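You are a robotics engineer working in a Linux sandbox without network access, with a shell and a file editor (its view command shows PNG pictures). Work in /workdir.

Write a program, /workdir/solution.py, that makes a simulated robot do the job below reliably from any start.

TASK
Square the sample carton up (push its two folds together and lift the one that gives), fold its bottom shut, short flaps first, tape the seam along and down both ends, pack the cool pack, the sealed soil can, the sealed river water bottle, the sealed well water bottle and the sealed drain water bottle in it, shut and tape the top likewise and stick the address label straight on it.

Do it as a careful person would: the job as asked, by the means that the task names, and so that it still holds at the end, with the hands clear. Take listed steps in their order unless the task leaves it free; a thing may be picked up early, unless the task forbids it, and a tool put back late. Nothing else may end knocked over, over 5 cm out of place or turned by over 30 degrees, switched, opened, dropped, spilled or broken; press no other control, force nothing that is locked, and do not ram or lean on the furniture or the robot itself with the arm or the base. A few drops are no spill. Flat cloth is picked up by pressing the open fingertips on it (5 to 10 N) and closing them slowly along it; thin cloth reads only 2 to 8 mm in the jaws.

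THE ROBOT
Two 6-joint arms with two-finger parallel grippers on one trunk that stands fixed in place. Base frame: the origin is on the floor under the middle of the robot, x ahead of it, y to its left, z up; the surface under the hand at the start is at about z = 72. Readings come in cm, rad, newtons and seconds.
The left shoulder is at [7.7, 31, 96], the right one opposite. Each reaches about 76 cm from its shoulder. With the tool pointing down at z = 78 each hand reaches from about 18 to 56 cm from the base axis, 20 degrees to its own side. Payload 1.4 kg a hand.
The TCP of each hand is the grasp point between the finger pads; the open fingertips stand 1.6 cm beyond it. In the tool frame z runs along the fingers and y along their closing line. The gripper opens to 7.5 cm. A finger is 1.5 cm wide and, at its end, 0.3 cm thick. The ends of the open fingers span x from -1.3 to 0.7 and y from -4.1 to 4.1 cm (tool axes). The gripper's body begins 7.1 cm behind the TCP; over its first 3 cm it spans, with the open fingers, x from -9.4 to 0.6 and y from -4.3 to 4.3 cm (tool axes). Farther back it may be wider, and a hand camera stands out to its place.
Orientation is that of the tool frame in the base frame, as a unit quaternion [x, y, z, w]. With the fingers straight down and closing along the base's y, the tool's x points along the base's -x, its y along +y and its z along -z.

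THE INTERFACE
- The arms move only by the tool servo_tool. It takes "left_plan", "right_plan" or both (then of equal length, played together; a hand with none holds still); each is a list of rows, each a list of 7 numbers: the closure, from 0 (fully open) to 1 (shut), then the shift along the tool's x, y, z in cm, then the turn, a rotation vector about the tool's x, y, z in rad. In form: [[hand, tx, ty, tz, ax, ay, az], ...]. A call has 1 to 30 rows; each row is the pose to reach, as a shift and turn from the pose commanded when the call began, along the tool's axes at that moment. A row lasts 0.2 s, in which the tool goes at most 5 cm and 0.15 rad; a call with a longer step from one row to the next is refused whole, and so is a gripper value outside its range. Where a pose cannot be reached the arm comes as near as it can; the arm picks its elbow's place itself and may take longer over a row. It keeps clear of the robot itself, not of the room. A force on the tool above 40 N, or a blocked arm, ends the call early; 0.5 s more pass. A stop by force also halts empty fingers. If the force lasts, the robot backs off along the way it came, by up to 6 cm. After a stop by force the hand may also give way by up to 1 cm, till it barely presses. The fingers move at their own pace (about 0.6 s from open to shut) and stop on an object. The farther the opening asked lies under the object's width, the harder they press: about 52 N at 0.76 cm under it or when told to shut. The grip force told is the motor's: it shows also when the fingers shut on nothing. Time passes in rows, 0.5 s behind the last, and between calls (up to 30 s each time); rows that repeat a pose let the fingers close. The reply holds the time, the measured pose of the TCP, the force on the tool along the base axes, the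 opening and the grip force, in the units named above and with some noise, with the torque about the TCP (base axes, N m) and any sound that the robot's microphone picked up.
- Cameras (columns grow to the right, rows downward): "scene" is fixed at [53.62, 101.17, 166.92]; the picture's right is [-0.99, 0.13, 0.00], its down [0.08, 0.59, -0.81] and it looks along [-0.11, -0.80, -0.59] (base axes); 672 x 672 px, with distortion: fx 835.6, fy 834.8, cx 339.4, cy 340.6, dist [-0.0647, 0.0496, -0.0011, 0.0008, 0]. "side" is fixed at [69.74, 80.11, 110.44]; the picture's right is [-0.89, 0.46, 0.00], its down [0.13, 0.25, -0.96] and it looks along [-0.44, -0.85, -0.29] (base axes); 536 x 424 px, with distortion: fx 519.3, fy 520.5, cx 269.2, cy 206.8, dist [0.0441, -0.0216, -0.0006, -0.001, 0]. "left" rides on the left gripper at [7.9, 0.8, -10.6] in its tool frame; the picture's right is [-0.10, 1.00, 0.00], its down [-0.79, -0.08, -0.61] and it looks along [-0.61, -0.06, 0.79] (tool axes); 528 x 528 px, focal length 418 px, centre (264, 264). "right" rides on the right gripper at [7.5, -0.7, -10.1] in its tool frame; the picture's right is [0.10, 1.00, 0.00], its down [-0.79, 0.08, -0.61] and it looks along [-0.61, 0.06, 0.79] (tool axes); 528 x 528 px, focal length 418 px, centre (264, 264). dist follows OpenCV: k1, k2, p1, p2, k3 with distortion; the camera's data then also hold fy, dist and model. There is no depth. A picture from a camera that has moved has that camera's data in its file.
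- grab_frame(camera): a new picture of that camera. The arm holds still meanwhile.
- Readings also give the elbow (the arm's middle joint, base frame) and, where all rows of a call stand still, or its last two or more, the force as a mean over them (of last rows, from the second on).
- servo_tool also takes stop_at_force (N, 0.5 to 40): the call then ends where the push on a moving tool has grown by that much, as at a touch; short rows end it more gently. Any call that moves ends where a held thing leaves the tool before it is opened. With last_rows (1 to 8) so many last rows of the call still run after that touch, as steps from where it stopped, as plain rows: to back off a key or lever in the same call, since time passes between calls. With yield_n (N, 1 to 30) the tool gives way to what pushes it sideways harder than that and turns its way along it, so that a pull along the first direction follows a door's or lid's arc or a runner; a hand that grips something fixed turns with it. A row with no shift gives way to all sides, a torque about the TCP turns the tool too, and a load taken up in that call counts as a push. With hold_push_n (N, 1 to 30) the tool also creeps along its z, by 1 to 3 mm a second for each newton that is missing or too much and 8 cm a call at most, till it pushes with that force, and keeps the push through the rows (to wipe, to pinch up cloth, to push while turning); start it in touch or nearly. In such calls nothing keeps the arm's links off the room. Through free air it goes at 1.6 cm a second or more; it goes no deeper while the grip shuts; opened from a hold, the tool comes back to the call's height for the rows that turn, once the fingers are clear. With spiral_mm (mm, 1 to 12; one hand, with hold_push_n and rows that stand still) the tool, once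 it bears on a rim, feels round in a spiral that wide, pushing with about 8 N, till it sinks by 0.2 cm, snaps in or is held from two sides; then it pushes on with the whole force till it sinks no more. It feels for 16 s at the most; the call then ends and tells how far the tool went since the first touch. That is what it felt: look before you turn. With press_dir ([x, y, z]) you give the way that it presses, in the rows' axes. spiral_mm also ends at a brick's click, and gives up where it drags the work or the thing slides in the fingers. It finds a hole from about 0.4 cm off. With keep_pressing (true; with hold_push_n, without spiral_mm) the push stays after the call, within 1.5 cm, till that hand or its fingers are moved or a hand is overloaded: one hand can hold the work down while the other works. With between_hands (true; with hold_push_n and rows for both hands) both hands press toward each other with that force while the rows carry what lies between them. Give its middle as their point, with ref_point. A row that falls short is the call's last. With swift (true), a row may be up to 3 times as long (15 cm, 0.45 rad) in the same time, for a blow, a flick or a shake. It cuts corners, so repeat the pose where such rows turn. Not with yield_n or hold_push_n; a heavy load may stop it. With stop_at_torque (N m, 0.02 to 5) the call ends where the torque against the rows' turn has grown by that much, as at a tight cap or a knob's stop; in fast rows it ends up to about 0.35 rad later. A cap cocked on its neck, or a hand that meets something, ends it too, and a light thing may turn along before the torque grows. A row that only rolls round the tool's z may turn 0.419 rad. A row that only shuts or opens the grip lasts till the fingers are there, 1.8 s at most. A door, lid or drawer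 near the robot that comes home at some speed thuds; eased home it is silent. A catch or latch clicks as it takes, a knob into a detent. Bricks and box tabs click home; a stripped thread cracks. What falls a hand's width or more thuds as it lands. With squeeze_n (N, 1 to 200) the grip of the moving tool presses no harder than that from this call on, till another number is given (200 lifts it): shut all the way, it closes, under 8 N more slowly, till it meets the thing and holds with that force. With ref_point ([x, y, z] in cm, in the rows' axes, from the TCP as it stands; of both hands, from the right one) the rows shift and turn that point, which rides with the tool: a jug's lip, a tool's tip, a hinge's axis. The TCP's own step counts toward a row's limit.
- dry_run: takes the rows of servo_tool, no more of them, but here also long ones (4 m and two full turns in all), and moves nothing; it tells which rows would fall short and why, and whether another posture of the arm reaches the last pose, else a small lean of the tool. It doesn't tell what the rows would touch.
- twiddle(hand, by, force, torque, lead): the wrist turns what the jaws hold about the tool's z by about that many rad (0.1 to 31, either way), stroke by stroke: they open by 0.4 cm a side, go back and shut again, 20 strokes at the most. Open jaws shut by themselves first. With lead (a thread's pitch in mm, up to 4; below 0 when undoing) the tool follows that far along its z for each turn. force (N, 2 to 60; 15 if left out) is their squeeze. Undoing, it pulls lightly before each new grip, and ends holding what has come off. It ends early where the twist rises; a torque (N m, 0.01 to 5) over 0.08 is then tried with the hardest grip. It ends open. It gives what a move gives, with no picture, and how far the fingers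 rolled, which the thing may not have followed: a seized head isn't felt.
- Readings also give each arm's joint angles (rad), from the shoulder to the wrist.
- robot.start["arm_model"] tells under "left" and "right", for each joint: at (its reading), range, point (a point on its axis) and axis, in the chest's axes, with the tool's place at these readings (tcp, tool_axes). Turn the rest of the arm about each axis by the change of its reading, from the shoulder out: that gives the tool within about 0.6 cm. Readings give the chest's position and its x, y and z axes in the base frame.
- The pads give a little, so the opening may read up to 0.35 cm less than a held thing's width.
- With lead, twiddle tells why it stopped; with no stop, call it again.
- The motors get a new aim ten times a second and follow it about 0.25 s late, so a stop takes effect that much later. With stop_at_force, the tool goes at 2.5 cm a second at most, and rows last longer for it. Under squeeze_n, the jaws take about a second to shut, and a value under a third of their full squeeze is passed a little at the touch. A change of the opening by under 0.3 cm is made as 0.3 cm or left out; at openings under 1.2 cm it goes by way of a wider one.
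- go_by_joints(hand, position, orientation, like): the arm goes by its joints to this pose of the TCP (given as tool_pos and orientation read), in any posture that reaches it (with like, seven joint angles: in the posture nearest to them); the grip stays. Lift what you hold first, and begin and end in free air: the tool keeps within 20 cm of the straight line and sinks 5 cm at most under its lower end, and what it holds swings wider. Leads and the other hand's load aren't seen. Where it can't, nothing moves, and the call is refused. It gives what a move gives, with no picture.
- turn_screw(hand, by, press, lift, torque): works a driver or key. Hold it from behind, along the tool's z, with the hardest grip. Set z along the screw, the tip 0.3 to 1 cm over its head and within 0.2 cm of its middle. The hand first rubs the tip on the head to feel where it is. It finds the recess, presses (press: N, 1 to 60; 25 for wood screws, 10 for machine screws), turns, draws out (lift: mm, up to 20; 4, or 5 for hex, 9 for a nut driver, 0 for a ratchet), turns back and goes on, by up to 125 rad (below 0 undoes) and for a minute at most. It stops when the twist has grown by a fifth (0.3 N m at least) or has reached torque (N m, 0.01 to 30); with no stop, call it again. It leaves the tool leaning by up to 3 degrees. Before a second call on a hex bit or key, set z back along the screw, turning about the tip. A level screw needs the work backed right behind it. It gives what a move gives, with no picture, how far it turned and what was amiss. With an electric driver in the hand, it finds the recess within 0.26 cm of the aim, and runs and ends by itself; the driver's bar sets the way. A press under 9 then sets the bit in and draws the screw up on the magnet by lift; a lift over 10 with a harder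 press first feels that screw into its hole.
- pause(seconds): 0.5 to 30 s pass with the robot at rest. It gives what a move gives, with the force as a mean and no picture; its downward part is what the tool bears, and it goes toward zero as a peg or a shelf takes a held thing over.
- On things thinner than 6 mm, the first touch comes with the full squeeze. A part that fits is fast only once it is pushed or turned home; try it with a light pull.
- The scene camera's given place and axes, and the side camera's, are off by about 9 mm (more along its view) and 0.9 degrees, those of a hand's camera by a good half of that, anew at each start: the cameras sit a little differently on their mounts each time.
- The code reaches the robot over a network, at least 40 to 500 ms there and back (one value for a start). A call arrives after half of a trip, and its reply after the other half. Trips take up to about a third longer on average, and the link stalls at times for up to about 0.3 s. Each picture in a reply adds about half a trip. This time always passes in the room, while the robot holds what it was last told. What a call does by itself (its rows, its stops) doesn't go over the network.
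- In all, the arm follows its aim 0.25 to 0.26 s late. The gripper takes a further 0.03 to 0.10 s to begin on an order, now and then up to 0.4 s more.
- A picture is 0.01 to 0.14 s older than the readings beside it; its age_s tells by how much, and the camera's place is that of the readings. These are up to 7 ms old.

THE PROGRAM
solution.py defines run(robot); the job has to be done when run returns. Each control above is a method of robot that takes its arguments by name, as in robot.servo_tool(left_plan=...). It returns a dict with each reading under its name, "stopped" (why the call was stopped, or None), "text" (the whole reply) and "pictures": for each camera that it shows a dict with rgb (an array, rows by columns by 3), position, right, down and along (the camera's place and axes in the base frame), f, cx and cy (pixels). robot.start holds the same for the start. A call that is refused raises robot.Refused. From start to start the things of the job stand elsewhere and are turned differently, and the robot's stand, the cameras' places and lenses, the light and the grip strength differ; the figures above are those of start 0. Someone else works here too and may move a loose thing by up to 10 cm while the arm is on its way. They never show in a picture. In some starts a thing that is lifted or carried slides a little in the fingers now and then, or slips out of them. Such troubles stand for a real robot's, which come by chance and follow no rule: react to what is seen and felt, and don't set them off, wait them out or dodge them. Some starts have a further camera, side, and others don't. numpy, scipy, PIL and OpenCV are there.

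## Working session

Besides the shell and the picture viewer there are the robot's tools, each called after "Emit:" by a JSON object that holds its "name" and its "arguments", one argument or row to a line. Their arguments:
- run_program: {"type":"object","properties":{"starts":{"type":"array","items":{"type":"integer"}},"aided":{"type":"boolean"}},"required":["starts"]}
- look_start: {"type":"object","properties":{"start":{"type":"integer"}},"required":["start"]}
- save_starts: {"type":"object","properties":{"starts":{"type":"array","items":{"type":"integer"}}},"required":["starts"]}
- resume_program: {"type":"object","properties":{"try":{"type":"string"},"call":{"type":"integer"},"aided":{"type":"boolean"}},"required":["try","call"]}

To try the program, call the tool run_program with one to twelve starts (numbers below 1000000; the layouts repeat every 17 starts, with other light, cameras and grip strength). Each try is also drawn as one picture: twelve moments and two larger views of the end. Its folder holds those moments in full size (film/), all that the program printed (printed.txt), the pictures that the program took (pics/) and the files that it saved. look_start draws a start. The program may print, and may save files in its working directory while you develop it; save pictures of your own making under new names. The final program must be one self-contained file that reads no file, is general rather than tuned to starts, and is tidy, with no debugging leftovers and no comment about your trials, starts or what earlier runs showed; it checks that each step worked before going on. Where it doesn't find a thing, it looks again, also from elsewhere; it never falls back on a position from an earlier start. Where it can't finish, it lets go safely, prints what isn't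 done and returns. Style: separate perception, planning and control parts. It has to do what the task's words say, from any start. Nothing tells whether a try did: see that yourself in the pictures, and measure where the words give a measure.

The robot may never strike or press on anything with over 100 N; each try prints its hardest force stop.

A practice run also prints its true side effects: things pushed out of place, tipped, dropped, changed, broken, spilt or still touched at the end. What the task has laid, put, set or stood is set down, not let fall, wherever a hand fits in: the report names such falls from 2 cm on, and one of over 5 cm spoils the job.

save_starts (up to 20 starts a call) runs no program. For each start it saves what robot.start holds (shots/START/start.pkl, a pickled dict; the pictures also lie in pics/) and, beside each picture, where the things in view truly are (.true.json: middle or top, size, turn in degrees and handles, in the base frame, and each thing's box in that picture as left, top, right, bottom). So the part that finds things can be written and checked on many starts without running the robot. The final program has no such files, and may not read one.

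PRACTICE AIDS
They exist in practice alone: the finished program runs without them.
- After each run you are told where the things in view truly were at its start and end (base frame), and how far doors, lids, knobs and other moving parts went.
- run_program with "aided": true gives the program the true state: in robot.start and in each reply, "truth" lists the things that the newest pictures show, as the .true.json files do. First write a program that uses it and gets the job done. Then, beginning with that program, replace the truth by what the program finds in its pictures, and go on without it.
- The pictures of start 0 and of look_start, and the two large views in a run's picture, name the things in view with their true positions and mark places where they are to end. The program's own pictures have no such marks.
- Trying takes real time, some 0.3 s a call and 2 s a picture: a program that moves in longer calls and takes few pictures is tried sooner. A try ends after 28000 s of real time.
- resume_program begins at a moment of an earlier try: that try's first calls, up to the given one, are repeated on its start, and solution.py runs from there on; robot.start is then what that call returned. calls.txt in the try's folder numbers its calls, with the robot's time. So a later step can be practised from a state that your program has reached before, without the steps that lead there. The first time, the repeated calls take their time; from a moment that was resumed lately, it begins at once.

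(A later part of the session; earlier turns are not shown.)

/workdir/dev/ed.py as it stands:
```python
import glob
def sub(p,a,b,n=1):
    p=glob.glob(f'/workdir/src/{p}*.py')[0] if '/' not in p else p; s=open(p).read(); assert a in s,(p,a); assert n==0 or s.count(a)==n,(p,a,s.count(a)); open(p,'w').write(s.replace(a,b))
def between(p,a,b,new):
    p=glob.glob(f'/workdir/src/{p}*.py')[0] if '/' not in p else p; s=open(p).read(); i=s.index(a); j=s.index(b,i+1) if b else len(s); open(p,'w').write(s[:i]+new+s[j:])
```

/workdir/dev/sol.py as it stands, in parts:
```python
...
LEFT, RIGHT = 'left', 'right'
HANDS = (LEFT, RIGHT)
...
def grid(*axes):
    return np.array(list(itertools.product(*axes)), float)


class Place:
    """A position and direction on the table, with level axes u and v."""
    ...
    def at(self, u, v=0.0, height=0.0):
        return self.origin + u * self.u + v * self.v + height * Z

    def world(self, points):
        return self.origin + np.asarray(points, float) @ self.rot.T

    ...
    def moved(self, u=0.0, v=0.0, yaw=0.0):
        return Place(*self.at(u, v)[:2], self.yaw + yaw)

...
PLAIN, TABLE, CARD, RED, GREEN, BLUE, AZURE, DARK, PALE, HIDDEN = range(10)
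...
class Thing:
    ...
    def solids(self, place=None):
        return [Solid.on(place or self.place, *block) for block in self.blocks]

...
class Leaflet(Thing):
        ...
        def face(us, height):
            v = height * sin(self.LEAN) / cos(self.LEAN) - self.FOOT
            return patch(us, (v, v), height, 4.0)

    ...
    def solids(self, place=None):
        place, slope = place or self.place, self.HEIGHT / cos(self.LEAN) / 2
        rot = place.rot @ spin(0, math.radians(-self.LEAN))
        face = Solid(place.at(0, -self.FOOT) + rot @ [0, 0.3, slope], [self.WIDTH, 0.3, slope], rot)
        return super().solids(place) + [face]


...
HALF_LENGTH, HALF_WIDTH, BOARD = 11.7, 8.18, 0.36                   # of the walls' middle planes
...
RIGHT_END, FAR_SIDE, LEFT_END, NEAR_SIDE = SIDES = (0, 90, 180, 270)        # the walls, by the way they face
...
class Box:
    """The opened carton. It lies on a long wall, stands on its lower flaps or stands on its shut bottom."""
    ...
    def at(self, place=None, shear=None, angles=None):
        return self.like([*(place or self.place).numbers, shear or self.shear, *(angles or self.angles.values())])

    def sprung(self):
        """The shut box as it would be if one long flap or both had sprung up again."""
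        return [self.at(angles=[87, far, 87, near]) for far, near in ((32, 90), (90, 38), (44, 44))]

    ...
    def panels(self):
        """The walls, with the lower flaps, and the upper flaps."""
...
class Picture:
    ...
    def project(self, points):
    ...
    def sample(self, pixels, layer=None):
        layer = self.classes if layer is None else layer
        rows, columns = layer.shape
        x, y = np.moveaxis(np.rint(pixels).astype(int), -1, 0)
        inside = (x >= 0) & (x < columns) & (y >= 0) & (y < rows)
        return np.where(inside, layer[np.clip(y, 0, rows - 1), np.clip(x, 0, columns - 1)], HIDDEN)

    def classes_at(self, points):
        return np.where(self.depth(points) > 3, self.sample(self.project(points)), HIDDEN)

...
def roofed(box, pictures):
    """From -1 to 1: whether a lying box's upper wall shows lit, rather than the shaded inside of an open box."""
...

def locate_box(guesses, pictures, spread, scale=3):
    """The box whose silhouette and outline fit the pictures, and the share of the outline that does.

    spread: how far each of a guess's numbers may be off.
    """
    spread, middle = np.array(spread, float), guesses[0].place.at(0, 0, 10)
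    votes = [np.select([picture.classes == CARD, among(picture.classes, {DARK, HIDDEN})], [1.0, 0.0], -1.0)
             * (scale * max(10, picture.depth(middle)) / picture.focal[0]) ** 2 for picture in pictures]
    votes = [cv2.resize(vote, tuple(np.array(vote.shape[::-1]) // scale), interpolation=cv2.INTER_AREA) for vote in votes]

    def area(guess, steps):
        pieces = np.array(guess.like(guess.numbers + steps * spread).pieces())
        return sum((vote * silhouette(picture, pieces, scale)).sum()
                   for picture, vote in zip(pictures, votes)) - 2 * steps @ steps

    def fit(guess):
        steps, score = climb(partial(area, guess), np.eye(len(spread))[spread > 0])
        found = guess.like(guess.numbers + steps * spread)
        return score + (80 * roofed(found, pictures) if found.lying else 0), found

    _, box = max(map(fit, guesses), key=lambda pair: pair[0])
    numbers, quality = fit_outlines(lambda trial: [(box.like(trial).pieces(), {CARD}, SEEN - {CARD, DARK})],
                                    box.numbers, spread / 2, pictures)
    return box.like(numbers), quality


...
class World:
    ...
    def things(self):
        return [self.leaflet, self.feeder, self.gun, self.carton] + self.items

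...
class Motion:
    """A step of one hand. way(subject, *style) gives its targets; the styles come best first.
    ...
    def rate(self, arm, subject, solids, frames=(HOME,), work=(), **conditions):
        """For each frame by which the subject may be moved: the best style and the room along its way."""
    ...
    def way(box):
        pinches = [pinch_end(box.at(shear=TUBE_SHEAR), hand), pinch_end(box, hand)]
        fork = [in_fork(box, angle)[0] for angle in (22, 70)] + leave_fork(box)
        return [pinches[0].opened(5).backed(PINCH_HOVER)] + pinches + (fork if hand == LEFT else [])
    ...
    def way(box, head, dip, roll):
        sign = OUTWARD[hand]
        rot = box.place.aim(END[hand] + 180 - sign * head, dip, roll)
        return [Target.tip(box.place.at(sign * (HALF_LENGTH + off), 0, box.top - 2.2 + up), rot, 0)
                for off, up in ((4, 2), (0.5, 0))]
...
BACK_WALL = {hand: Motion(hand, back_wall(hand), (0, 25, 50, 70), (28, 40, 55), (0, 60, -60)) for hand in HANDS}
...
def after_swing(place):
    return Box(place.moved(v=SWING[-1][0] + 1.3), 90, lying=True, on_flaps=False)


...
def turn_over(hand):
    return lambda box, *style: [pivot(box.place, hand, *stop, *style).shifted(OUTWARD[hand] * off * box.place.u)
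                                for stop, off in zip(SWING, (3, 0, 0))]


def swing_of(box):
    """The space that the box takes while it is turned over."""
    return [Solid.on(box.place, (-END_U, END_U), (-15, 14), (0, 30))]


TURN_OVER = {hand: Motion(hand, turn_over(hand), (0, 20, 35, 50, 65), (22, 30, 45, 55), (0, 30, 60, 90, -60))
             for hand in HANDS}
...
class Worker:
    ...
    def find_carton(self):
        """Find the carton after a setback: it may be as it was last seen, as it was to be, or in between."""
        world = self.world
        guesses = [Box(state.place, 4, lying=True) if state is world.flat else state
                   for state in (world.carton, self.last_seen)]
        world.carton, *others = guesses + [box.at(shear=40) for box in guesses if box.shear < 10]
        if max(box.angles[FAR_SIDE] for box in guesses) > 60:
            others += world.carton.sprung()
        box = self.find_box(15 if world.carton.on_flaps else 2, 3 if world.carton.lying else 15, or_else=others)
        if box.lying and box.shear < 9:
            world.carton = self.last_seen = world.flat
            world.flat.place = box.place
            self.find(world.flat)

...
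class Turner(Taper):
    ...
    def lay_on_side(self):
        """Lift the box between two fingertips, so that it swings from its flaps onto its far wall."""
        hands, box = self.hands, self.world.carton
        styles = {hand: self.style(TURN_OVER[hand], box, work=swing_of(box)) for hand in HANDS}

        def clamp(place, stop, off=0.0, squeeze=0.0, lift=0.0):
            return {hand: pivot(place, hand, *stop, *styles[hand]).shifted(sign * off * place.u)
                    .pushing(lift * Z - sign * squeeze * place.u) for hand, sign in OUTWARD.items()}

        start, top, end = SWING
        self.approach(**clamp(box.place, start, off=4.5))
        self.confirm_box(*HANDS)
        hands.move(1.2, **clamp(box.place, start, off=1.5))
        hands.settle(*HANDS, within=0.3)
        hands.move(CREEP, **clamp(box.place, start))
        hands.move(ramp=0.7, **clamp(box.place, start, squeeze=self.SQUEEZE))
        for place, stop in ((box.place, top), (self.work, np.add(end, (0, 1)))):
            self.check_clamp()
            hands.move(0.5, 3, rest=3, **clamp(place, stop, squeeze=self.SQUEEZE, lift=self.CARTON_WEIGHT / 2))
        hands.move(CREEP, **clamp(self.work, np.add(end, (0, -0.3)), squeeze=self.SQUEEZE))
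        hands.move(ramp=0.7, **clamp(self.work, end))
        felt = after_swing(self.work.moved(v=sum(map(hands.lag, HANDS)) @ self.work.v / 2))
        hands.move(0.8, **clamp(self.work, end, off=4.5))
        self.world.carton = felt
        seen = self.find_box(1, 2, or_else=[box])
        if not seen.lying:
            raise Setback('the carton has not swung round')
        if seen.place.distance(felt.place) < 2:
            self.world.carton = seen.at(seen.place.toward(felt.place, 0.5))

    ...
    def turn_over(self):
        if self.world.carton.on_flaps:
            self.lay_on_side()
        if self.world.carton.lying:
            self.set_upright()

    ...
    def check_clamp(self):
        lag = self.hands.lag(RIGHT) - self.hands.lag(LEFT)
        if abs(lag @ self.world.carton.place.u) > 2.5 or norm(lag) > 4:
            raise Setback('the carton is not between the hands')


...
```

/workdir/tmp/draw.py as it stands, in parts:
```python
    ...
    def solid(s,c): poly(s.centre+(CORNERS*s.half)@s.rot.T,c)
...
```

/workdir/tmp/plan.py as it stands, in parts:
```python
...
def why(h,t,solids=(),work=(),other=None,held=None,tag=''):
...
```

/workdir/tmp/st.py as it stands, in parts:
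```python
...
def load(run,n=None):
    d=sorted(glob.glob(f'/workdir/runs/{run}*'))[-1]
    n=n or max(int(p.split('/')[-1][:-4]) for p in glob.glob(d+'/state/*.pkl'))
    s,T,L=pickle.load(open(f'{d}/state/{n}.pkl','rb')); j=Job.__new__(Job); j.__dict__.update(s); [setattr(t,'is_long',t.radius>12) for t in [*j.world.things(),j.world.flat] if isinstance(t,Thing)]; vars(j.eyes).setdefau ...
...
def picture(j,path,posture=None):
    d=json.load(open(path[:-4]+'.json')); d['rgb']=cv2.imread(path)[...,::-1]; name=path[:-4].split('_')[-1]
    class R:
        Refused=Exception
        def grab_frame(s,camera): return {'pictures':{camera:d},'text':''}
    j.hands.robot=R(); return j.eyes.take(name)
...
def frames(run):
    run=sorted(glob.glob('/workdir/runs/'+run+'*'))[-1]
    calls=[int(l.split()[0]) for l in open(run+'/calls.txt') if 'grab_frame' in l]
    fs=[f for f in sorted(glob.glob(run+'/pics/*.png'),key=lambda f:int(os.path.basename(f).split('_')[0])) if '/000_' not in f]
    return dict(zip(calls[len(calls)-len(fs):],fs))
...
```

```bash
cd /workdir; sed -n '45,153p' src/d_perception.py; cat src/n_tape.py
```

```text
class Picture:
    """The classes of a picture's pixels, with the camera that took it."""

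    def __init__(self, name, data, colours, posture):
        self.name, self.classes = name, classify(colours)
        self.lit = colours[..., 2] > -0.22      # as bright as card that faces upward
        self.posture = posture                  # of a hand: joint readings, wrench and drag
        self.pos, self.rot = camera_pose(data)
        self.focal = np.array([data['f'], data.get('fy', data['f'])], float)
        self.centre = np.array([data['cx'], data['cy']], float)
        self.distortion = np.array(data.get('dist', np.zeros(5)), float)

    def depth(self, points):
        return (points - self.pos) @ self.rot[:, 2]

    def project(self, points):
        seen = (points - self.pos) @ self.rot
        xy = np.clip(seen[..., :2] / np.maximum(seen[..., 2:], 0.1), -3, 3)
        if self.distortion.any():
            k1, k2, p1, p2, k3 = self.distortion
            square = np.minimum((xy ** 2).sum(-1, keepdims=True), 1.2)
            xy = xy * (1 + square * (k1 + square * (k2 + square * k3)) + 2 * xy @ [[p2], [p1]]) + square * [p2, p1]
        return xy * self.focal + self.centre

    def sample(self, pixels, layer=None):
        layer = self.classes if layer is None else layer
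        rows, columns = layer.shape
        x, y = np.moveaxis(np.rint(pixels).astype(int), -1, 0)
        inside = (x >= 0) & (x < columns) & (y >= 0) & (y < rows)
        return np.where(inside, layer[np.clip(y, 0, rows - 1), np.clip(x, 0, columns - 1)], HIDDEN)

    def classes_at(self, points):
        return np.where(self.depth(points) > 3, self.sample(self.project(points)), HIDDEN)

    def hide(self, centres, radii, only=SEEN):
        """Mark as hidden the pixels of some classes that these spheres cover."""
        cover = np.zeros(self.classes.shape, np.uint8)
        for pixel, depth, radius in zip(self.project(centres), self.depth(centres), radii):
            if depth > radius + 0.5:
                cv2.circle(cover, tuple(int(x) for x in pixel), int(self.focal[0] * radius / depth), 1, -1)
        self.classes[(cover > 0) & among(self.classes, only)] = HIDDEN


def among(classes, wanted):
    return np.isin(np.arange(HIDDEN + 1), list(wanted))[classes]


BEAM_BALLS = patch((-6, 13.7), (-41.3, 41.3), 82.4, 3.0)


class Eyes:
    """Takes pictures and knows where the cameras truly are."""

    def __init__(self, hands):
        self.hands = hands
        self.told_mounts, self.reference = {}, {}
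        self.mount_errors = {name: np.zeros(6) for name in (*HANDS, 'scene')}
        for hand in HANDS:
            pos, rot = hands.read_pose(hand)
            eye, axes = camera_pose(hands.reading['pictures'][hand])
            self.told_mounts[hand] = (eye - pos) @ rot, rot.T @ axes
        self.told_mounts['scene'] = camera_pose(hands.reading['pictures']['scene'])
        self.greys = {name: grey_colour(log_colours(hands.reading['pictures'][name]['rgb']), name in HANDS)
                      for name in self.told_mounts}

    def mount(self, name):
        """A hand camera's pose in its tool frame, or the scene camera's in the base frame."""
        (pos, rot), error = self.told_mounts[name], self.mount_errors[name]
        return pos + error[:3], rot @ from_rotvec(error[3:])

    def aim_cameras(self, pictures):
        """Give the pictures their cameras' true poses."""
        for name in self.told_mounts:
            own = [picture for picture in pictures if picture.name == name]
            pos, rot = (np.array([part] * len(own)) for part in self.mount(name))
            if own and name in HANDS:
                arm, (q, wrench, drag) = self.hands.arms[name], np.stack([picture.posture for picture in own], 1)
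                origin, axes = arm.pose(q + arm.bending(q, wrench, drag))
                pos, rot = origin + apply(axes, pos), axes @ rot
            for picture, pose in zip(own, zip(pos, rot)):
                picture.pos, picture.rot = pose

    def take(self, name):
        data = self.hands.call('grab_frame', camera=name)['pictures'][name]
        colours = log_colours(data['rgb'])
        reference = table_colour(colours, self.greys[name])
        if reference is not None:
            self.reference.setdefault(name, []).append(reference)
        reference = np.median(self.reference.get(name, [self.greys[name] + [-0.11, -0.05, 5.05]]), 0)
        posture = None
        if name in HANDS:
            (eye, axes), (offset, tilt) = camera_pose(data), self.told_mounts[name]
            joints = self.hands.arms[name].solve(eye - axes @ tilt.T @ offset, axes @ tilt.T)[0]
            posture = np.array([joints, self.hands.wrench(name), self.hands.drag[name]])
        picture = Picture(name, data, colours - reference, posture)
        self.aim_cameras([picture])
        self.hide_robot(picture)
        return picture

    def hide_robot(self, picture):
        picture.hide(BEAM_BALLS, np.full(len(BEAM_BALLS), 5.0), DULL)
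        for hand in HANDS:
            centres, radii = self.hands.spheres(hand)[0][:len(RADII)], RADII
            picture.hide(centres, radii + (0.7 if hand == picture.name else 2.5), DULL)
            if hand != picture.name:
                picture.hide(centres[len(HAND):], radii[len(HAND):] + 1, {PALE})


# ---- searching by pattern


class Taper(Folder):
    """Handling the tape gun, and taping a seam."""

    WALL_FORCE, TOP_FORCE = 6.0, 7.5
    SILENCE = 2.7                        # tape that is being laid is heard at least once in so many cm
    line = steer = 0.0                   # where the roller is to run, across the seam, and the aim that keeps it there
    firmness = 1.0                       # how much harder than usual the roller has to be pressed
    heard_at = None                      # where the roller was when the tape was last heard
    slippery = ()                        # the holds that the gun has slipped from
    taped = False                        # a whole strip is laid, and not yet inspected

    def grasp_gun(self, hold):
        hands, gun = self.hands, self.world.gun
        self.travel(RIGHT, on_gun(gun.place, hold).raised(6.5))
        gun.place = self.confirm(gun, RIGHT)
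        grip = on_gun(gun.place, hold)
        hands.descend(RIGHT, grip.raised(4), grip)
        hands.grip(RIGHT, 0)
        if abs(hold.gap - 2.2 - hands.gap(RIGHT)) > 0.5:
            raise Setback('the tape gun is not in the fingers')
        return grip.opened(0)

    def release_gun(self, hold, place):
        self.world.gun.place = place
        self.hands.grip(RIGHT, hold.gap)
        self.hands.move(1.5, right=on_gun(place, hold).raised(7))

    def shift_gun(self, lattice, merits):
        """Slide the gun, with one hold, toward the place of most merit."""
        hold, path = lattice.plan_shift(merits, self.slippery)
        self.slippery += (hold,)
        self.grasp_gun(hold)
        self.hands.move(0.8, 3, right=[on_gun(place, hold).opened(0) for place in path])
        self.hands.settle(RIGHT, within=0.4)
        if self.hands.gap(RIGHT) > hold.gap - 2.7:
            self.slippery = self.slippery[:-1]
        self.release_gun(hold, path[-1])
        self.find(self.world.gun, [RIGHT])

    def stage_gun(self):
        """Slide the gun to where the hand can take it as taping needs it. Returns whether it lies there."""
        world, arm = self.world, self.arms[RIGHT]
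        self.find(world.gun, [RIGHT])
        world.gun_home = world.gun_home or world.gun.place
        for shifts, least in enumerate((0.6, 0.3, 0, -0.3, -0.6)):
            ready = room_to_lift(arm, [world.gun.place], world.solids(world.gun))[0] > least
            if ready and (shifts or self.work or off_work([world.gun.place]) > 24):
                return True
            lattice = GunLattice(world, arm)
            merits = lattice.readiness()
            if merits.max() == -np.inf or shifts == 4:
                break
            self.shift_gun(lattice, merits)
        return False

    def return_gun(self):
        """Slide the gun back to its own place."""
        world = self.world
        self.find(world.gun, [RIGHT])
        for limit in (0.45, 0.65, 0.7, 0.75):
            if misplacement(world.gun.place, world.gun_home) > limit:
                lattice = GunLattice(world, self.arms[RIGHT])
                self.shift_gun(lattice, -3 * lattice.misplacement - 20 * np.maximum(0, lattice.misplacement - 0.45))
        if misplacement(world.gun.place, world.gun_home) > 0.9:
            raise Setback('the tape gun is not back in its place')

    def take_gun(self):
        grip = self.grasp_gun(GUN_GRIP)
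        self.hands.loads[RIGHT] = HELD_GUN
        self.hands.move(1.0, right=[grip.raised(height) for height in (0.5, 13)])

    def holds_gun(self):
        return self.hands.loads[RIGHT].weight == HELD_GUN.weight

    def lose_gun(self):
        """The gun has slipped out: expect it under the place where it was."""
        pose = self.hands.pose(RIGHT)
        self.world.gun.place = Place(*pose.point(in_hand(GUN_GRIP, ZERO))[:2], bearing((pose.rot @ GUN_GRIP.rot.T)[:, 0]))
        self.hands.loads[RIGHT] = Load()

    def lay_gun(self):
        hands, place = self.hands, self.world.gun.place
        grip = on_gun(place, GUN_GRIP).opened(0)
        self.travel(RIGHT, grip.raised(13), without=(self.world.gun,))
        hands.move(1.2, right=grip.raised(2.5))
        hands.move(CREEP, right=[grip, grip.raised(-0.3).pushing(-HELD_GUN.weight * Z, at=HELD_GUN.centre)])
        hands.loads[RIGHT] = Load()
        hands.targets[RIGHT] = hands.targets[RIGHT].slack()
        self.release_gun(GUN_GRIP, place)

    def roll(self, *stops, speed=0.45):
        """Lead the roller through (u, height, force) stops, steering it along its line. Returns its true u and height."""
        hands, box = self.hands, self.world.carton
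        hands.sounds = ''
        hands.move(speed, 2.5, right=[roller_at(box, u, height, self.firmness * force, *lean).shifted(
            (self.line + self.steer) * box.place.v) for u, height, force, *lean in stops])
        u, v, height = box.place.local(hands.pose(RIGHT).point(HELD_ROLLER)) - box.top * Z
        off = np.hypot(u - stops[-1][0], height - stops[-1][1])
        if abs(v - self.line) > 3 or off > 4.5:
            raise Setback('the roller has left the seam')
        self.steer += (0.7 if off < 2 else 0.3) * (self.line - v)
        if hands.heard('rip'):
            self.heard_at = np.array([u, height])
        return u, height

    def seek(self, first, *stops):
        """The tape takes only under a firm push close to the seam: go over some stops again till it is heard."""
        line, self.firmness = self.line, 1.42
        for aside in (0, 1.1, -1.1, 2.2, -2.2):
            self.line = line + aside
            self.roll(first)
            self.heard_at = None
            for stop in stops:
                reached = self.roll(stop)
            if self.heard_at is not None:
                return reached
        raise Setback('the tape does not take')

    def lay(self, stops):
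        """Roll the strip on through stops, listening to it. Returns the roller's last u and height."""
        for index, stop in enumerate(stops):
            reached = self.roll(stop)
            if index > 1 and norm(reached - self.heard_at) > self.SILENCE:
                reached = self.seek(*stops[max(0, index - 3):index + 1])
            if self.hands.heard('snap'):
                raise Setback('the tape has torn')
        return reached

    def roll_up_right_end(self):
        """Start the strip on the right wall and bring it over the edge. Returns the roller's place on the top."""
        push, self.line, self.steer, self.firmness, self.heard_at = -self.WALL_FORCE * X, 0.0, 0.0, 1.0, None
        off, on = (ROLLER_U + 1, -TAPE_DOWN, ZERO), (ROLLER_U, -TAPE_DOWN, push)
        self.roll(off)
        wall, _ = self.roll((ROLLER_U, -TAPE_DOWN, ZERO), on, speed=CREEP)
        if abs(wall - ROLLER_U) > 2:
            raise Setback('the carton gave way to the roller')
        if self.heard_at is None:
            self.seek(off, on, on)
        self.lay([(wall, height, push) for height in np.linspace(-TAPE_DOWN + 0.4, -1, 3)])
        self.firmness = 1.0
        self.roll((wall, -0.2, push / 2))
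        for height in np.arange(0.8, 3.5, 0.5):
            if self.roll((wall, height, push / 2.5))[0] < wall - 1.5:
                return self.roll((wall - 2.2, height, ZERO), (wall - 2.2, ROLLER_RADIUS, -self.TOP_FORCE * Z))
        raise Setback('the roller did not get over the edge')

    def roll_down_left_end(self, top):
        """Bring the strip over the left edge and down the wall, and tip the gun till its blade cuts."""
        push, level, self.firmness = self.WALL_FORCE * X, top - ROLLER_RADIUS, 1.0
        for u in np.arange(-END_U + 1, -END_U - 4, -0.6):
            if self.roll((u, top, -self.WALL_FORCE * Z))[1] < top - 0.7:
                break
        self.roll((-ROLLER_U - 0.4, level - 2.3, ZERO))
        wall, _ = self.roll((-ROLLER_U, level - 2.3, push), speed=CREEP)
        if self.hands.heard('snap'):
            raise Setback('the tape has torn')
        wall, _ = self.lay([(wall, level - depth, push) for depth in np.linspace(2, TAPE_DOWN - 0.4, 3)])
        end, sounds = level - TAPE_DOWN, ''
        for lean in np.arange(END_LEAN, CUT_LEAN - 7, -4):
            self.roll((wall, end, push, lean))
            sounds += self.hands.sounds
            if sounds.rfind('snap') > sounds.rfind('rip'):
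                return self.roll((wall, end, ZERO, lean), (wall - 3, end, ZERO, lean), speed=1)
        raise Setback('the tape was not cut')

    def tape_seam(self):
        """With the flaps held shut: run the tape up the right end, along the seam and down the left end."""
        hands, box, press = self.hands, self.world.carton, -self.TOP_FORCE * Z
        holder = hands.targets[LEFT].slack()
        above, pin = self.way(PIN_DOWN, box, other=taping_spheres(self.arms[RIGHT], box))
        self.travel(RIGHT, roller_at(box, ROLLER_U + 4, -TAPE_DOWN), without=(self.world.gun,))
        edge, top = self.roll_up_right_end()
        self.lay([(u, top, press - 0.7 * X) for u in np.linspace(edge - 1, HANDOVER_U, 5)])
        self.roll((HANDOVER_U, top, 1.3 * press))
        hands.move(1.2, left=[holder, holder.raised(4), above, pin.raised(1.5)])
        hands.move(CREEP, left=[pin, pin.pushing(-3 * Z)])
        if hands.lag(LEFT)[2] < -1.2:
            raise Setback('the carton is not under the finger')
        hands.bear_down(LEFT, hold_force(box))
        _, top = self.lay([(u, top, press) for u in np.linspace(HANDOVER_U, -END_U + 2, 11)])
        self.roll_down_left_end(top)
        hands.move(1.2, left=[pin, above, above.raised(5)])
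        self.park(LEFT)
        hands.move(1.5, right=hands.targets[RIGHT].raised(TAPE_DOWN + 5))

    def looks_shut(self, *hands):
        shut = self.world.carton = self.world.carton.at(angles=[90] * 4)
        box = self.find_box(2, 4, hands, or_else=shut.sprung())
        if min(box.angles[FAR_SIDE], box.angles[NEAR_SIDE]) > 76:
            self.world.carton = box.at(angles=[90] * 4)
        return self.world.carton is not box

    def seal(self):
        """Shut the long flaps and tape them; then see that they stay shut by themselves."""
        if not self.taped:
            if not self.stage_gun():
                raise Setback('the tape gun cannot be taken')
            self.shut_longs()
            if not self.looks_shut(RIGHT):
                raise Setback('a long flap has slipped from under the fingers')
            self.take_gun()
            self.tape_seam()
            self.taped = True
            self.lay_gun()
        self.park(*HANDS)
        shut, self.taped = self.looks_shut(*HANDS), False
        if not shut:
            raise Setback('the tape does not hold')
```

```bash
cd /workdir/dev; python3 - <<'EOF'
from ed import *
sub('d_',"""        self.posture = posture                  # of a hand""","""        self.warmth = (colours[..., 0] - colours[..., 1]).astype(np.float16)
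        self.posture = posture                  # of a hand""")
EOF
./build; cd ../tmp; cat > sp.py <<'EOF'
from st import *
import re
def prof(box,p):
    vs=np.arange(-7,7.1,1)
    if box.lying: pl=box.place.moved(0,0); h=2*HALF_WIDTH+BOARD; mid=box.solids()[0].centre; pl=Place(mid[0],mid[1],box.place.yaw)
    else: pl=box.place; h=box.top
    P=pl.world(np.array([[(u,v,h) for u in np.arange(-8,8.1,1)] for v in vs]))
    w=p.sample(p.project(P),p.warmth).astype(float); w[p.classes_at(P)!=CARD]=np.nan
    import warnings; warnings.simplefilter('ignore')
    return np.nanmedian(w,1)
for r in sorted(glob.glob('/workdir/runs/13[26]_*')):
    L=open(r+'/log.txt').read().split('\n'); name=os.path.basename(r)
    i=[k for k,l in enumerate(L) if re.match(r'== checkpoint \d+ 7 tape the bottom  ',l)]
    if not i: continue
    n=int(L[i[0]].split()[2]); j,T=load(name,n); F=frames(name)
    b=j.world.carton
    cs=[c for c in F if c<n-5][-2:]
    for c in cs:
        pr=prof(b,picture(j,F[c])); print(name,'flaps',c,F[c][-9:-4],np.round(100*(pr-np.nanmin(pr))))
    for k in range(i[0],len(L)):
        if L[k].startswith('   box '):
            nums=[float(x) for x in re.findall(r'-?[\d.]+',L[k].split('err')[0])]
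            last=max(int(l.split()[0][1:]) for l in L[i[0]:k] if l.startswith('#'))
            b=Box(Place(*nums[:3]),nums[3],lying='66' not in name,on_flaps='66' in name)
            for c in [c for c in F if c<=last+1][-2:]:
                pr=prof(b,picture(j,F[c])); print(name,'LYING',c,F[c][-9:-4],np.round(100*(pr-np.nanmin(pr))))
            break
EOF
python3 sp.py 2>&1 | cut -c1-130
```

```text
132_start36 flaps 344 scene [ 0.  0.  0.  0.  1. 42. 56. 58. 56. 53.  2.  1.  1.  1.  1.]
132_start36 flaps 346 right [ 0.  1.  0.  0.  0. 60. 61. 61. 60. 55.  2.  2.  1.  1.  1.]
132_start36 LYING 368 scene [1. 1. 2. 2. 2. 1. 0. 1. 1. 1. 2. 1. 2. 1. 1.]
132_start36 LYING 370 right [1. 1. 1. 1. 1. 0. 0. 0. 0. 1. 1. 1. 0. 1. 0.]
132_start37 flaps 358 scene [ 0.  0.  0.  0.  1. 28. 29. 31. 33. 34.  1.  1.  1.  1.  0.]
132_start37 flaps 360 right [ 0.  0.  1.  0.  0. 63. 66. 66. 67. 66.  1.  2.  2.  2.  1.]
132_start37 LYING 383 scene [2. 1. 1. 1. 1. 0. 0. 1. 1. 1. 1. 1. 1. 1. 1.]
132_start37 LYING 385 right [2. 3. 2. 2. 2. 1. 0. 1. 2. 2. 1. 2. 1. 1. 1.]
132_start38 flaps 348 scene [ 0.  1.  1.  1.  3. 47. 61. 60. 59. 49.  4.  2.  2.  2.  1.]
132_start38 flaps 350 right [ 0.  1.  1.  1.  1. 57. 60. 60. 61. 61.  1.  2.  2.  2.  1.]
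132_start38 LYING 369 scene [nan  0.  9. 10. 10.  9. 15. 61. 68. 68. 68. 57. 12. 10. 10.]
132_start38 LYING 371 right [12. 11. 12. 11. 10.  4.  5.  6.  6.  6.  6.  0.  6.  3.  6.]
132_start43 flaps 268 scene [ 0.  1.  0.  1.  0. 15. 11.  9.  9.  7.  2.  1.  1.  1.  1.]
132_start43 flaps 270 right [ 0.  0.  1.  0.  1. 50. 54. 54. 52. 41.  1.  1.  1.  2.  1.]
132_start43 LYING 293 scene [2. 2. 2. 2. 2. 1. 0. 1. 1. 2. 2. 2. 2. 2. 2.]
132_start43 LYING 295 right [2. 1. 1. 1. 1. 1. 0. 1. 1. 1. 2. 2. 2. 2. 2.]
132_start48 flaps 303 scene [ 0.  1.  1.  1.  3. 45. 70. 72. 70. 51.  6.  2.  2.  2.  0.]
132_start48 flaps 305 right [ 0.  0.  1.  1.  1. 66. 69. 70. 70. 68.  1.  2.  2.  2.  1.]
132_start48 LYING 327 scene [2. 2. 2. 1. 2. 0. 1. 0. 1. 1. 2. 2. 2. 1. 1.]
132_start48 LYING 329 right [2. 2. 2. 2. 2. 2. 0. 1. 2. 2. 2. 2. 2. 2. 2.]
132_start51 flaps 400 scene [ 0.  0.  1.  1.  1. 58. 66. 64. 65. 59.  2.  2.  2.  2.  1.]
132_start51 flaps 402 right [ 0.  0.  1.  0.  0. 60. 61. 62. 63. 64.  2.  2.  1.  2.  1.]
132_start51 LYING 425 scene [1. 1. 1. 0. 0. 0. 1. 0. 1. 1. 1. 1. 1. 1. 1.]
132_start51 LYING 427 right [2. 2. 2. 2. 2. 0. 0. 1. 1. 1. 2. 1. 1. 1. 1.]
136_start55 flaps 310 scene [ 0.  1.  1.  1.  5. 42. 51. 50. 48. 34.  3.  2.  2.  2.  1.]
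136_start55 flaps 313 right [ 0.  0.  1.  1.  1. 56. 63. 63. 64. 65.  2.  2.  2.  2.  1.]
136_start55 LYING 336 scene [2. 2. 2. 1. 1. 1. 0. 0. 2. 1. 1. 2. 2. 2. 2.]
136_start55 LYING 338 right [2. 2. 2. 2. 1. 1. 0. 1. 1. 2. 2. 2. 1. 2. 1.]
136_start57 flaps 287 scene [ 0.  1.  1.  1.  2. 22. 56. 59. 58. 53. 17.  2.  2.  2.  1.]
136_start57 flaps 289 right [ 0.  1.  1.  0.  0. 60. 64. 64. 67. 65.  2.  2.  2.  1.  0.]
136_start57 LYING 315 scene [2. 2. 2. 2. 2. 1. 0. 0. 1. 1. 2. 2. 2. 2. 2.]
136_start57 LYING 317 right [2. 2. 2. 1. 1. 1. 0. 1. 1. 1. 2. 2. 2. 1. 2.]
136_start58 flaps 284 scene [nan nan nan nan nan nan nan 20. 12. 36.  0.  0.  1.  1.  0.]
136_start58 flaps 286 right [ 0.  1.  1.  1.  1. 33. 65. 65. 65. 52.  3.  2.  2.  2.  1.]
136_start58 LYING 309 scene [nan nan 10. nan nan nan nan nan nan nan  0. 11. 14. 18.  9.]
136_start58 LYING 311 right [2. 2. 2. 2. 2. 1. 0. 1. 2. 2. 2. 2. 2. 2. 2.]
136_start64 flaps 333 scene [ 0.  6.  7.  7.  7. 10. 23. 26. 25. 23. 18.  8.  8.  8.  8.]
136_start64 flaps 335 right [ 0.  1.  1.  1.  1. 59. 61. 61. 61. 61.  1.  2.  2.  1.  1.]
136_start64 LYING 347 scene [nan nan  0. 11. 12. 12. 12. 12. 26. 29. 29. 28. 27. 14. 13.]
136_start64 LYING 349 right [ 0. 25. 27. 27. 22. 23. 24. 23. 23. 24. 81. 82. 82. 83. 80.]
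136_start65 flaps 383 scene [ 0.  1.  1.  1.  1. 51. 65. 65. 65. 52.  3.  1.  1.  2.  1.]
136_start65 flaps 385 right [ 0.  1.  1.  0.  0. 54. 61. 62. 63. 62.  1.  1.  1.  1.  0.]
136_start65 LYING 406 scene [1. 1. 1. 1. 1. 0. 0. 1. 0. 1. 1. 1. 1. 1. 1.]
136_start65 LYING 408 right [2. 2. 2. 2. 2. 1. 0. 1. 1. 2. 2. 2. 2. 2. 1.]
136_start66 flaps 289 scene [nan nan nan nan  0. 17. 23. nan nan nan nan nan nan nan nan]
136_start66 flaps 291 right [ 0.  0.  1.  1.  1. 58. 62. 60. 61. 58.  2.  2.  2.  2.  1.]
136_start66 LYING 318 scene [nan nan nan nan nan nan nan nan  0. nan  0. nan nan nan nan]
136_start66 LYING 320 right [2. 2. 2. 2. 2. 1. 0. 2. 2. 2. 3. 2. 3. 2. 2.]
136_start67 flaps 328 scene [ 0.  0.  0.  1.  1. 37. 68. 64. 61. 53.  2.  1.  1.  1.  1.]
136_start67 flaps 331 right [ 0.  0.  0.  1.  0. 27. 29. 28. 30. 34.  1.  1.  1.  1.  0.]
136_start67 LYING 356 scene [2. 2. 2. 2. 2. 2. 0. 1. 1. 2. 2. 2. 2. 2. 1.]
136_start67 LYING 358 right [2. 2. 2. 2. 2. 1. 0. 1. 1. 2. 2. 2. 1. 2. 1.]
136_start69 flaps 331 right [ 0.  1.  0.  1.  1. 51. 56. 56. 56. 59.  2.  2.  1.  1.  1.]
136_start69 flaps 333 right [ 0. nan nan 20. 19. 77. 75. 76. 76. 75. 19. 19. 19. 20. 19.]
136_start69 LYING 354 scene [1. 2. 2. 1. 2. 1. 1. 0. 1. 1. 2. 2. 1. 1. 1.]
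136_start69 LYING 357 right [2. 2. 2. 2. 2. 1. 0. 1. 1. 2. 2. 2. 2. 2. 2.]
```

```bash
cd /workdir/dev; python3 - <<'EOF'
from ed import *
sub('d_','''def locate_box(guesses''','''def tape_shows(box, pictures):
    """Whether a strip of tape, which is more orange than the card, runs along the box's upper face."""
    (solid,), contrasts = box.solids(), [0.0]
    lines = (solid.centre + grid(range(-7, 8), range(-8, 9), solid.half[2:])[:, [1, 0, 2]] @ solid.rot.T).reshape(15, -1, 3)
    for picture in pictures:
        warmth = [picture.sample(picture.project(line[shown]), picture.warmth)
                  for line, shown in zip(lines, picture.classes_at(lines) == CARD) if shown.sum() > 5]
        if len(warmth) > 8:
            profile = np.sort([np.median(values) for values in warmth])
            contrasts.append(profile[-3] - profile[2])
    return max(contrasts) > 0.2


def locate_box(guesses''')
sub('d_',"""        return score + (80 * roofed(found, pictures) if found.lying else 0), found
""","""        return score + (80 * roofed(found, pictures) - 400 * tape_shows(found, pictures) if found.lying else 0), found
""")
sub('j_',"""        if max(box.angles[FAR_SIDE] for box in guesses) > 60:
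            others += world.carton.sprung()
""","""        if not world.carton.lying and max(box.angles[FAR_SIDE] for box in guesses) > 60:
            others += world.carton.sprung()
""")
sub('o_',"""        for place, stop in ((box.place, top), (self.work, np.add(end, (0, 1)))):
            self.check_clamp()
""","""        for place, stop in ((box.place, top), (self.work, np.add(end, (0, 1)))):
            self.check_clamp()
            self.world.carton = after_swing(place)
""")
EOF
./build; cd ../tmp; ../dev/show grid style way; cat > k5.py <<'EOF'
from st import *
j,T=load('136_start66',298); F=frames('136_start66'); b=j.world.carton
for cs in ((289,291),(318,320)):
    ps=[picture(j,F[c]) for c in cs]
    for g in ([after_swing(b.place),b],):
        r,q=locate_box(g,ps,[3,3,8,2,3,3,3,3]); print(cs,r.lying,r.numbers,q,tape_shows(r,ps))
j,T=load('136_start64',341); b=j.world.carton; print(b.numbers,j.work.numbers)
for t in j.world.things(): print(t.name,t.place.numbers)
for h in HANDS:
    for pl in (b.place,j.work):
        bb=b.at(pl); print(h,TURN_OVER[h].rate(j.arms[h],bb,j.world.solids(b),work=swing_of(bb)))
EOF
python3 k5.py; sed -n '/checkpoint 251/,/checkpoint 341/p' ../runs/136_start64/log.txt | grep "^   T\|box\|Setb" | cut -c1-150
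```

```text
# a_geometry.py
def grid(*axes):
    return np.array(list(itertools.product(*axes)), float)
# f_motions.py
    def way(box):
        pinches = [pinch_end(box.at(shear=TUBE_SHEAR), hand), pinch_end(box, hand)]
        fork = [in_fork(box, angle)[0] for angle in (22, 70)] + leave_fork(box)
        return [pinches[0].opened(5).backed(PINCH_HOVER)] + pinches + (fork if hand == LEFT else [])
# f_motions.py
    def way(box, head, dip, roll):
        sign = OUTWARD[hand]
        rot = box.place.aim(END[hand] + 180 - sign * head, dip, roll)
        return [Target.tip(box.place.at(sign * (HALF_LENGTH + off), 0, box.top - 2.2 + up), rot, 0)
                for off, up in ((4, 2), (0.5, 0))]
# g_layout.py
    def way(_, dip, hold):
        return peel_label(feeder.place, dip, *hold) + lay_label(box, *hold)
# l_erect.py
    def style(self, motion, subject, **conditions):
        """The best style for a motion among the things as they stand."""
        solids = self.world.solids(self.world.carton)
        (style,), (room,) = motion.rate(self.arms[motion.hand], subject, solids, **conditions)
        if room < -1:
            raise Setback('no room for the hand')
        return style
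# l_erect.py
    def way(self, motion, subject, **conditions):
        return motion.way(subject, *self.style(motion, subject, **conditions))
(289, 291) False [ 43.6 -18.1 -53.4  86.5  90.   90.   90.   90. ] 0.8345323741007195 True
(318, 320) True [ 45.5 -18.1 -62.4  90.3   2.4  -0.2   2.3   1.9] 0.9409282700421941 False
[ 42.3 -17.5 -49.1  85.9  90.   90.   90.   90. ] [ 42. -16. -60.]
leaflet [  38.6  -58.9 -134.7]
address label [ 63.8 -12.7 246.8]
tape gun [  8.1 -52.3 363.8]
carton [ 42.3 -17.5 -49.1]
cool pack [ 56.  24. 100.]
soil can [67.8  7.1  0. ]
river water bottle [ 56.  14. -40.]
well water bottle [64. 22. -0.]
drain water bottle [62.5 11.2 -0. ]
left ([(0, 45, 90)], array([4.2]))
left ([(0, 22, 0)], array([3.6]))
right ([(50, 45, 60)], array([-1.5]))
right ([(35, 55, 60)], array([1.8]))
   T [33.2, -21.6, 85.1] yaw -58 tilt 90 | Bb=90 Fb=90
   box  [ 41.4 -17.2 -55.1  86.7  89.9  90.6  89.9  90.1] err [ 1.   0.4  2.9 -0.7 -0.1  0.3 -0.1 -0.2] (np.float64(0.7667560321715817), 2)
   T [33.6, -21.9, 85.1] yaw -57 tilt 90 |
   T [34.3, -22.3, 85.1] yaw -55 tilt 90 |
   T [34.9, -22.7, 85.1] yaw -53 tilt 90 | Bt=-0
   box  [ 42.3 -17.5 -49.1  85.9  90.   92.9  90.6  90.6] err [ 0.7  0.4  2.9 -1.6  0.   2.6  0.6  0.4] (np.float64(0.7484407484407485), 2)
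```

```bash
cd /workdir/tmp; cat > k5.py <<'EOF'
from st import *
j,T=load('136_start64',341); b=j.world.carton
S=j.world.solids(b)
for h in HANDS: print(h,BACK_WALL[h].rate(j.arms[h],b,S,work=b.panels()))
for st in ((50,45,60),(35,55,60),(65,45,30),(50,55,90)):
    print(st,[why(RIGHT,t,S,swing_of(b)) for t in TURN_OVER[RIGHT].way(b,*st)])
m=Motion(RIGHT,sol.turn_over(RIGHT),(0,20,35,50,65),(22,30,45,55,65),(0,30,60,90,120,150,-60))
print(m.rate(j.arms[RIGHT],b,S,work=swing_of(b)))
for yaw in (-45,-49,-53,-57,-60):
    bb=b.at(Place(42.3,-17.5,yaw)); print(yaw,m.rate(j.arms[RIGHT],bb,S,work=swing_of(bb)),TURN_OVER[RIGHT].rate(j.arms[RIGHT],bb,S,work=swing_of(bb)))
EOF
python3 k5.py; sed -n '/checkpoint 251/,/checkpoint 341/p' ../runs/136_start64/log.txt | sed -n '38,80p' | cut -c1-190
```

```text
left ([(0, 28, 0)], array([3.6]))
right ([(70, 55, 60)], array([2.6]))
     {'solids': -1.5, 'all': -1.5} [-16.  55.  62.  71.  45. -40.]
     {'work0@[-1.   3.  -7.6]': 0.8} [-10.  49.  58.  74.  45. -32.]
     {'work0@[-1.   3.  -7.6]': 0.8} [ -9.  53.  63.  64.  45. -30.]
(50, 45, 60) [None, None, None]
     {'ik': 0.9, 'solids': 2.5, 'all': 2.5} [-12.  62.  45.  85.  57. -51.]
     {'ik': -3.1, 'work0@[-1.   3.  -7.6]': 0.3} [ -6.  64.  28.  97.  56. -44.]
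     {'ik': 1.2, 'work0@[-1.   3.  -7.6]': 0.3} [ -5.  64.  38.  85.  56. -43.]
(35, 55, 60) [None, None, None]
     {'solids': 2.3, 'work0@[-1.   3.  -7.6]': 1.6, 'all': 2.3} [-16.  39.  88.  45.  46. -49.]
     {'work0@[-1.   3.  -7.6]': -1.5} [ -9.  33.  84.  49.  47. -39.]
     {'work0@[-1.   3.  -7.6]': -1.5} [ -8.  38.  88.  38.  47. -38.]
(65, 45, 30) [None, None, None]
     {'solids': -0.3, 'work0@[  8.2   0.  -12. ]': 0.2, 'all': -0.3} [-15.  55.  61.  69.  55.  -8.]
     {'work0@[  8.2   0.  -12. ]': -2.8} [-9. 51. 54. 75. 55. -0.]
     {'work0@[  8.2   0.  -12. ]': -2.8} [-8. 55. 60. 65. 55.  1.]
(50, 55, 90) [None, None, None]
([(50, 45, 60)], array([-1.5]))
-45 ([(50, 45, 60)], array([0.1])) ([(50, 45, 60)], array([0.1]))
-49 ([(50, 45, 60)], array([-1.5])) ([(50, 45, 60)], array([-1.5]))
-53 ([(35, 55, 60)], array([-1.4])) ([(35, 55, 60)], array([-1.4]))
-57 ([(35, 55, 60)], array([0.9])) ([(35, 55, 60)], array([0.9]))
-60 ([(35, 55, 60)], array([1.])) ([(35, 55, 60)], array([1.]))
#295 bear_down:769 L 44,-10,90 e0.1,-0.1,1.0 a1 g0.0 F0,0,-14 
#296 roll:3110 R 45,-19,110 e-0.0,-0.1,-0.0 a1 g2.2 F0,0,-8 | roller 3.6,-0.0,0.1 
#297 roll:3110 R 43,-16,110 e0.3,-0.5,-0.0 a1 g2.2 F0,0,-8 | roller 3.1,-0.1,0.2  heard: rip
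#298 roll:3110 R 41,-13,109 e0.1,-0.5,-0.0 a2 g2.2 F0,0,-8 | roller 1.7,-0.2,0.2  heard: rip
#299 roll:3110 R 39,-10,108 e0.3,-0.6,-0.1 a2 g2.2 F0,0,-8 | roller 0.7,-0.2,0.3 
#300 roll:3110 R 37,-7,107 e0.1,-0.6,-0.3 a3 g2.2 F0,0,-8 | roller -0.6,-0.3,0.3  heard: rip
#301 roll:3110 R 35,-4,106 e0.2,-0.9,-0.3 a3 g2.2 F0,0,-8 | roller -1.8,-0.3,0.4 
#302 roll:3110 R 34,-1,104 e0.2,-0.9,-0.5 a4 g2.2 F0,0,-8 | roller -3.0,-0.3,0.4  heard: rip
#303 roll:3110 R 32,2,103 e0.2,-1.1,-0.5 a4 g2.2 F0,0,-8 | roller -4.3,-0.2,0.5  heard: rip
#304 roll:3110 R 31,4,101 e0.1,-0.9,-0.4 a3 g2.2 F0,0,-8 | roller -6.0,0.1,0.6  heard: rip
#305 roll:3110 R 29,6,98 e0.3,-0.9,-0.2 a3 g2.2 F0,0,-8 | roller -7.4,0.2,0.7 
#306 roll:3110 R 28,7,98 e0.2,-0.7,-0.2 a3 g2.2 F0,0,-8 | roller -9.0,0.2,0.7  heard: rip
#307 roll:3110 R 27,8,98 e0.1,-0.5,-0.3 a2 g2.2 F0,0,-6 | roller -10.3,0.3,0.8  heard: rip
#308 roll:3110 R 27,8,98 e0.1,-0.3,-0.3 a2 g2.2 F0,0,-6 | roller -11.0,0.3,0.8 
#309 roll:3110 R 26,9,98 e-0.3,0.2,-1.3 a6 g2.2 F0,0,-6 | roller -13.3,0.6,-2.5 
#310 roll:3110 R 27,8,98 e0.1,0.1,-0.2 a0 g2.2 | roller -13.5,0.5,-3.0 
#311 roll:3110 R 26,8,98 e0.3,-0.3,-0.2 a1 g2.2 F3,-5,0 | roller -12.5,-0.2,-2.8  heard: rip
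   T [33.6, -21.9, 85.1] yaw -57 tilt 90 |
#312 roll:3110 R 27,8,98 e0.2,-0.4,-0.2 a1 g2.2 F3,-5,0 | roller -12.0,-0.2,-2.5 
   T [34.3, -22.3, 85.1] yaw -55 tilt 90 |
#313 roll:3110 R 28,7,99 e0.2,-0.2,0.0 a1 g2.2 F3,-5,0 | roller -12.0,0.1,-3.4 
#314 roll:3110 R 28,5,99 e0.2,-0.3,0.1 a1 g2.2 F3,-5,0 | roller -12.0,0.0,-4.5 
#315 roll:3110 R 29,5,99 e0.2,-0.2,0.1 a1 g2.2 F3,-5,0 | roller -11.6,0.1,-5.0  heard: rip
   T [34.9, -22.7, 85.1] yaw -53 tilt 90 | Bt=-0
#316 roll:3110 R 29,4,100 e0.1,-0.2,-0.1 a1 g2.2 F3,-5,0 | roller -11.6,-0.0,-5.2 
#317 roll:3110 R 30,3,101 e0.1,-0.1,-0.2 a1 g2.2 F3,-5,0 | roller -11.7,0.1,-5.2 
#318 roll:3110 R 30,2,101 e0.2,-0.1,-0.2 a1 g2.2 F3,-5,0 | roller -11.6,0.0,-5.2 
#319 roll:3110 R 31,1,102 e0.0,0.0,-0.1 a1 g2.2 F3,-5,0 | roller -11.7,0.0,-5.2  heard: snap
#320 roll:3110 R 29,4,102 e-0.1,0.0,-0.2 a0 g2.2 | roller -15.1,0.0,-5.5 
#321 tape_seam:3195 L 44,-10,99 e0.1,0.1,-0.4 a1 g0.0 
#322 park:2373 L 37,51,111 e0.1,0.1,-0.1 a0 g0.0 
#323 tape_seam:3197 R 29,4,112 e-0.0,0.1,-0.2 a0 g2.2 | roller -15.1,0.0,4.2 
#324 lay_gun:3099 R 42,-52,119 e-0.2,-0.1,-0.2 a0 g2.2 | roller 28.3,-21.2,9.5 
#325 lay_gun:3099 R 4,-54,86 e-0.1,-0.2,-0.0 a1 g2.2 | roller 21.5,-38.1,-2.5 
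#326 lay_gun:3099 R 4,-54,86 e-0.0,-0.2,-0.1 a0 g2.2 | roller 21.5,-38.0,-2.5 
#327 lay_gun:3100 R 4,-54,75 e-0.1,-0.0,-0.0 a1 g2.2 | roller 21.5,-38.1,-13.0 
#328 lay_gun:3101 R 4,-54,72 e0.7,0.1,0.4 a3 g2.2 F0,0,-4 | roller 21.7,-37.5,-14.5 
#329 release_gun:3040 R 4,-54,72 e0.3,0.1,0.1 a2 g4.4 
#330 release_gun:3041 R 4,-54,80 e0.2,-0.2,-0.0 a1 g4.4 
#331 park:2373 R 37,-51,111 e0.1,-0.1,-0.1 a0 g4.4 
#332 park:2373 R 37,-51,111 e0.1,-0.1,-0.1 a0 g4.4 
#334 look_at:2424 R 28,-19,109 e0.0,-0.0,0.0 a0 g7.5 
   box  [ 42.3 -17.5 -49.1  85.9  90.   92.9  90.6  90.6] err [ 0.7  0.4  2.9 -1.6  0.   2.6  0.6  0.4] (np.float64(0.7484407484407485), 2)
```

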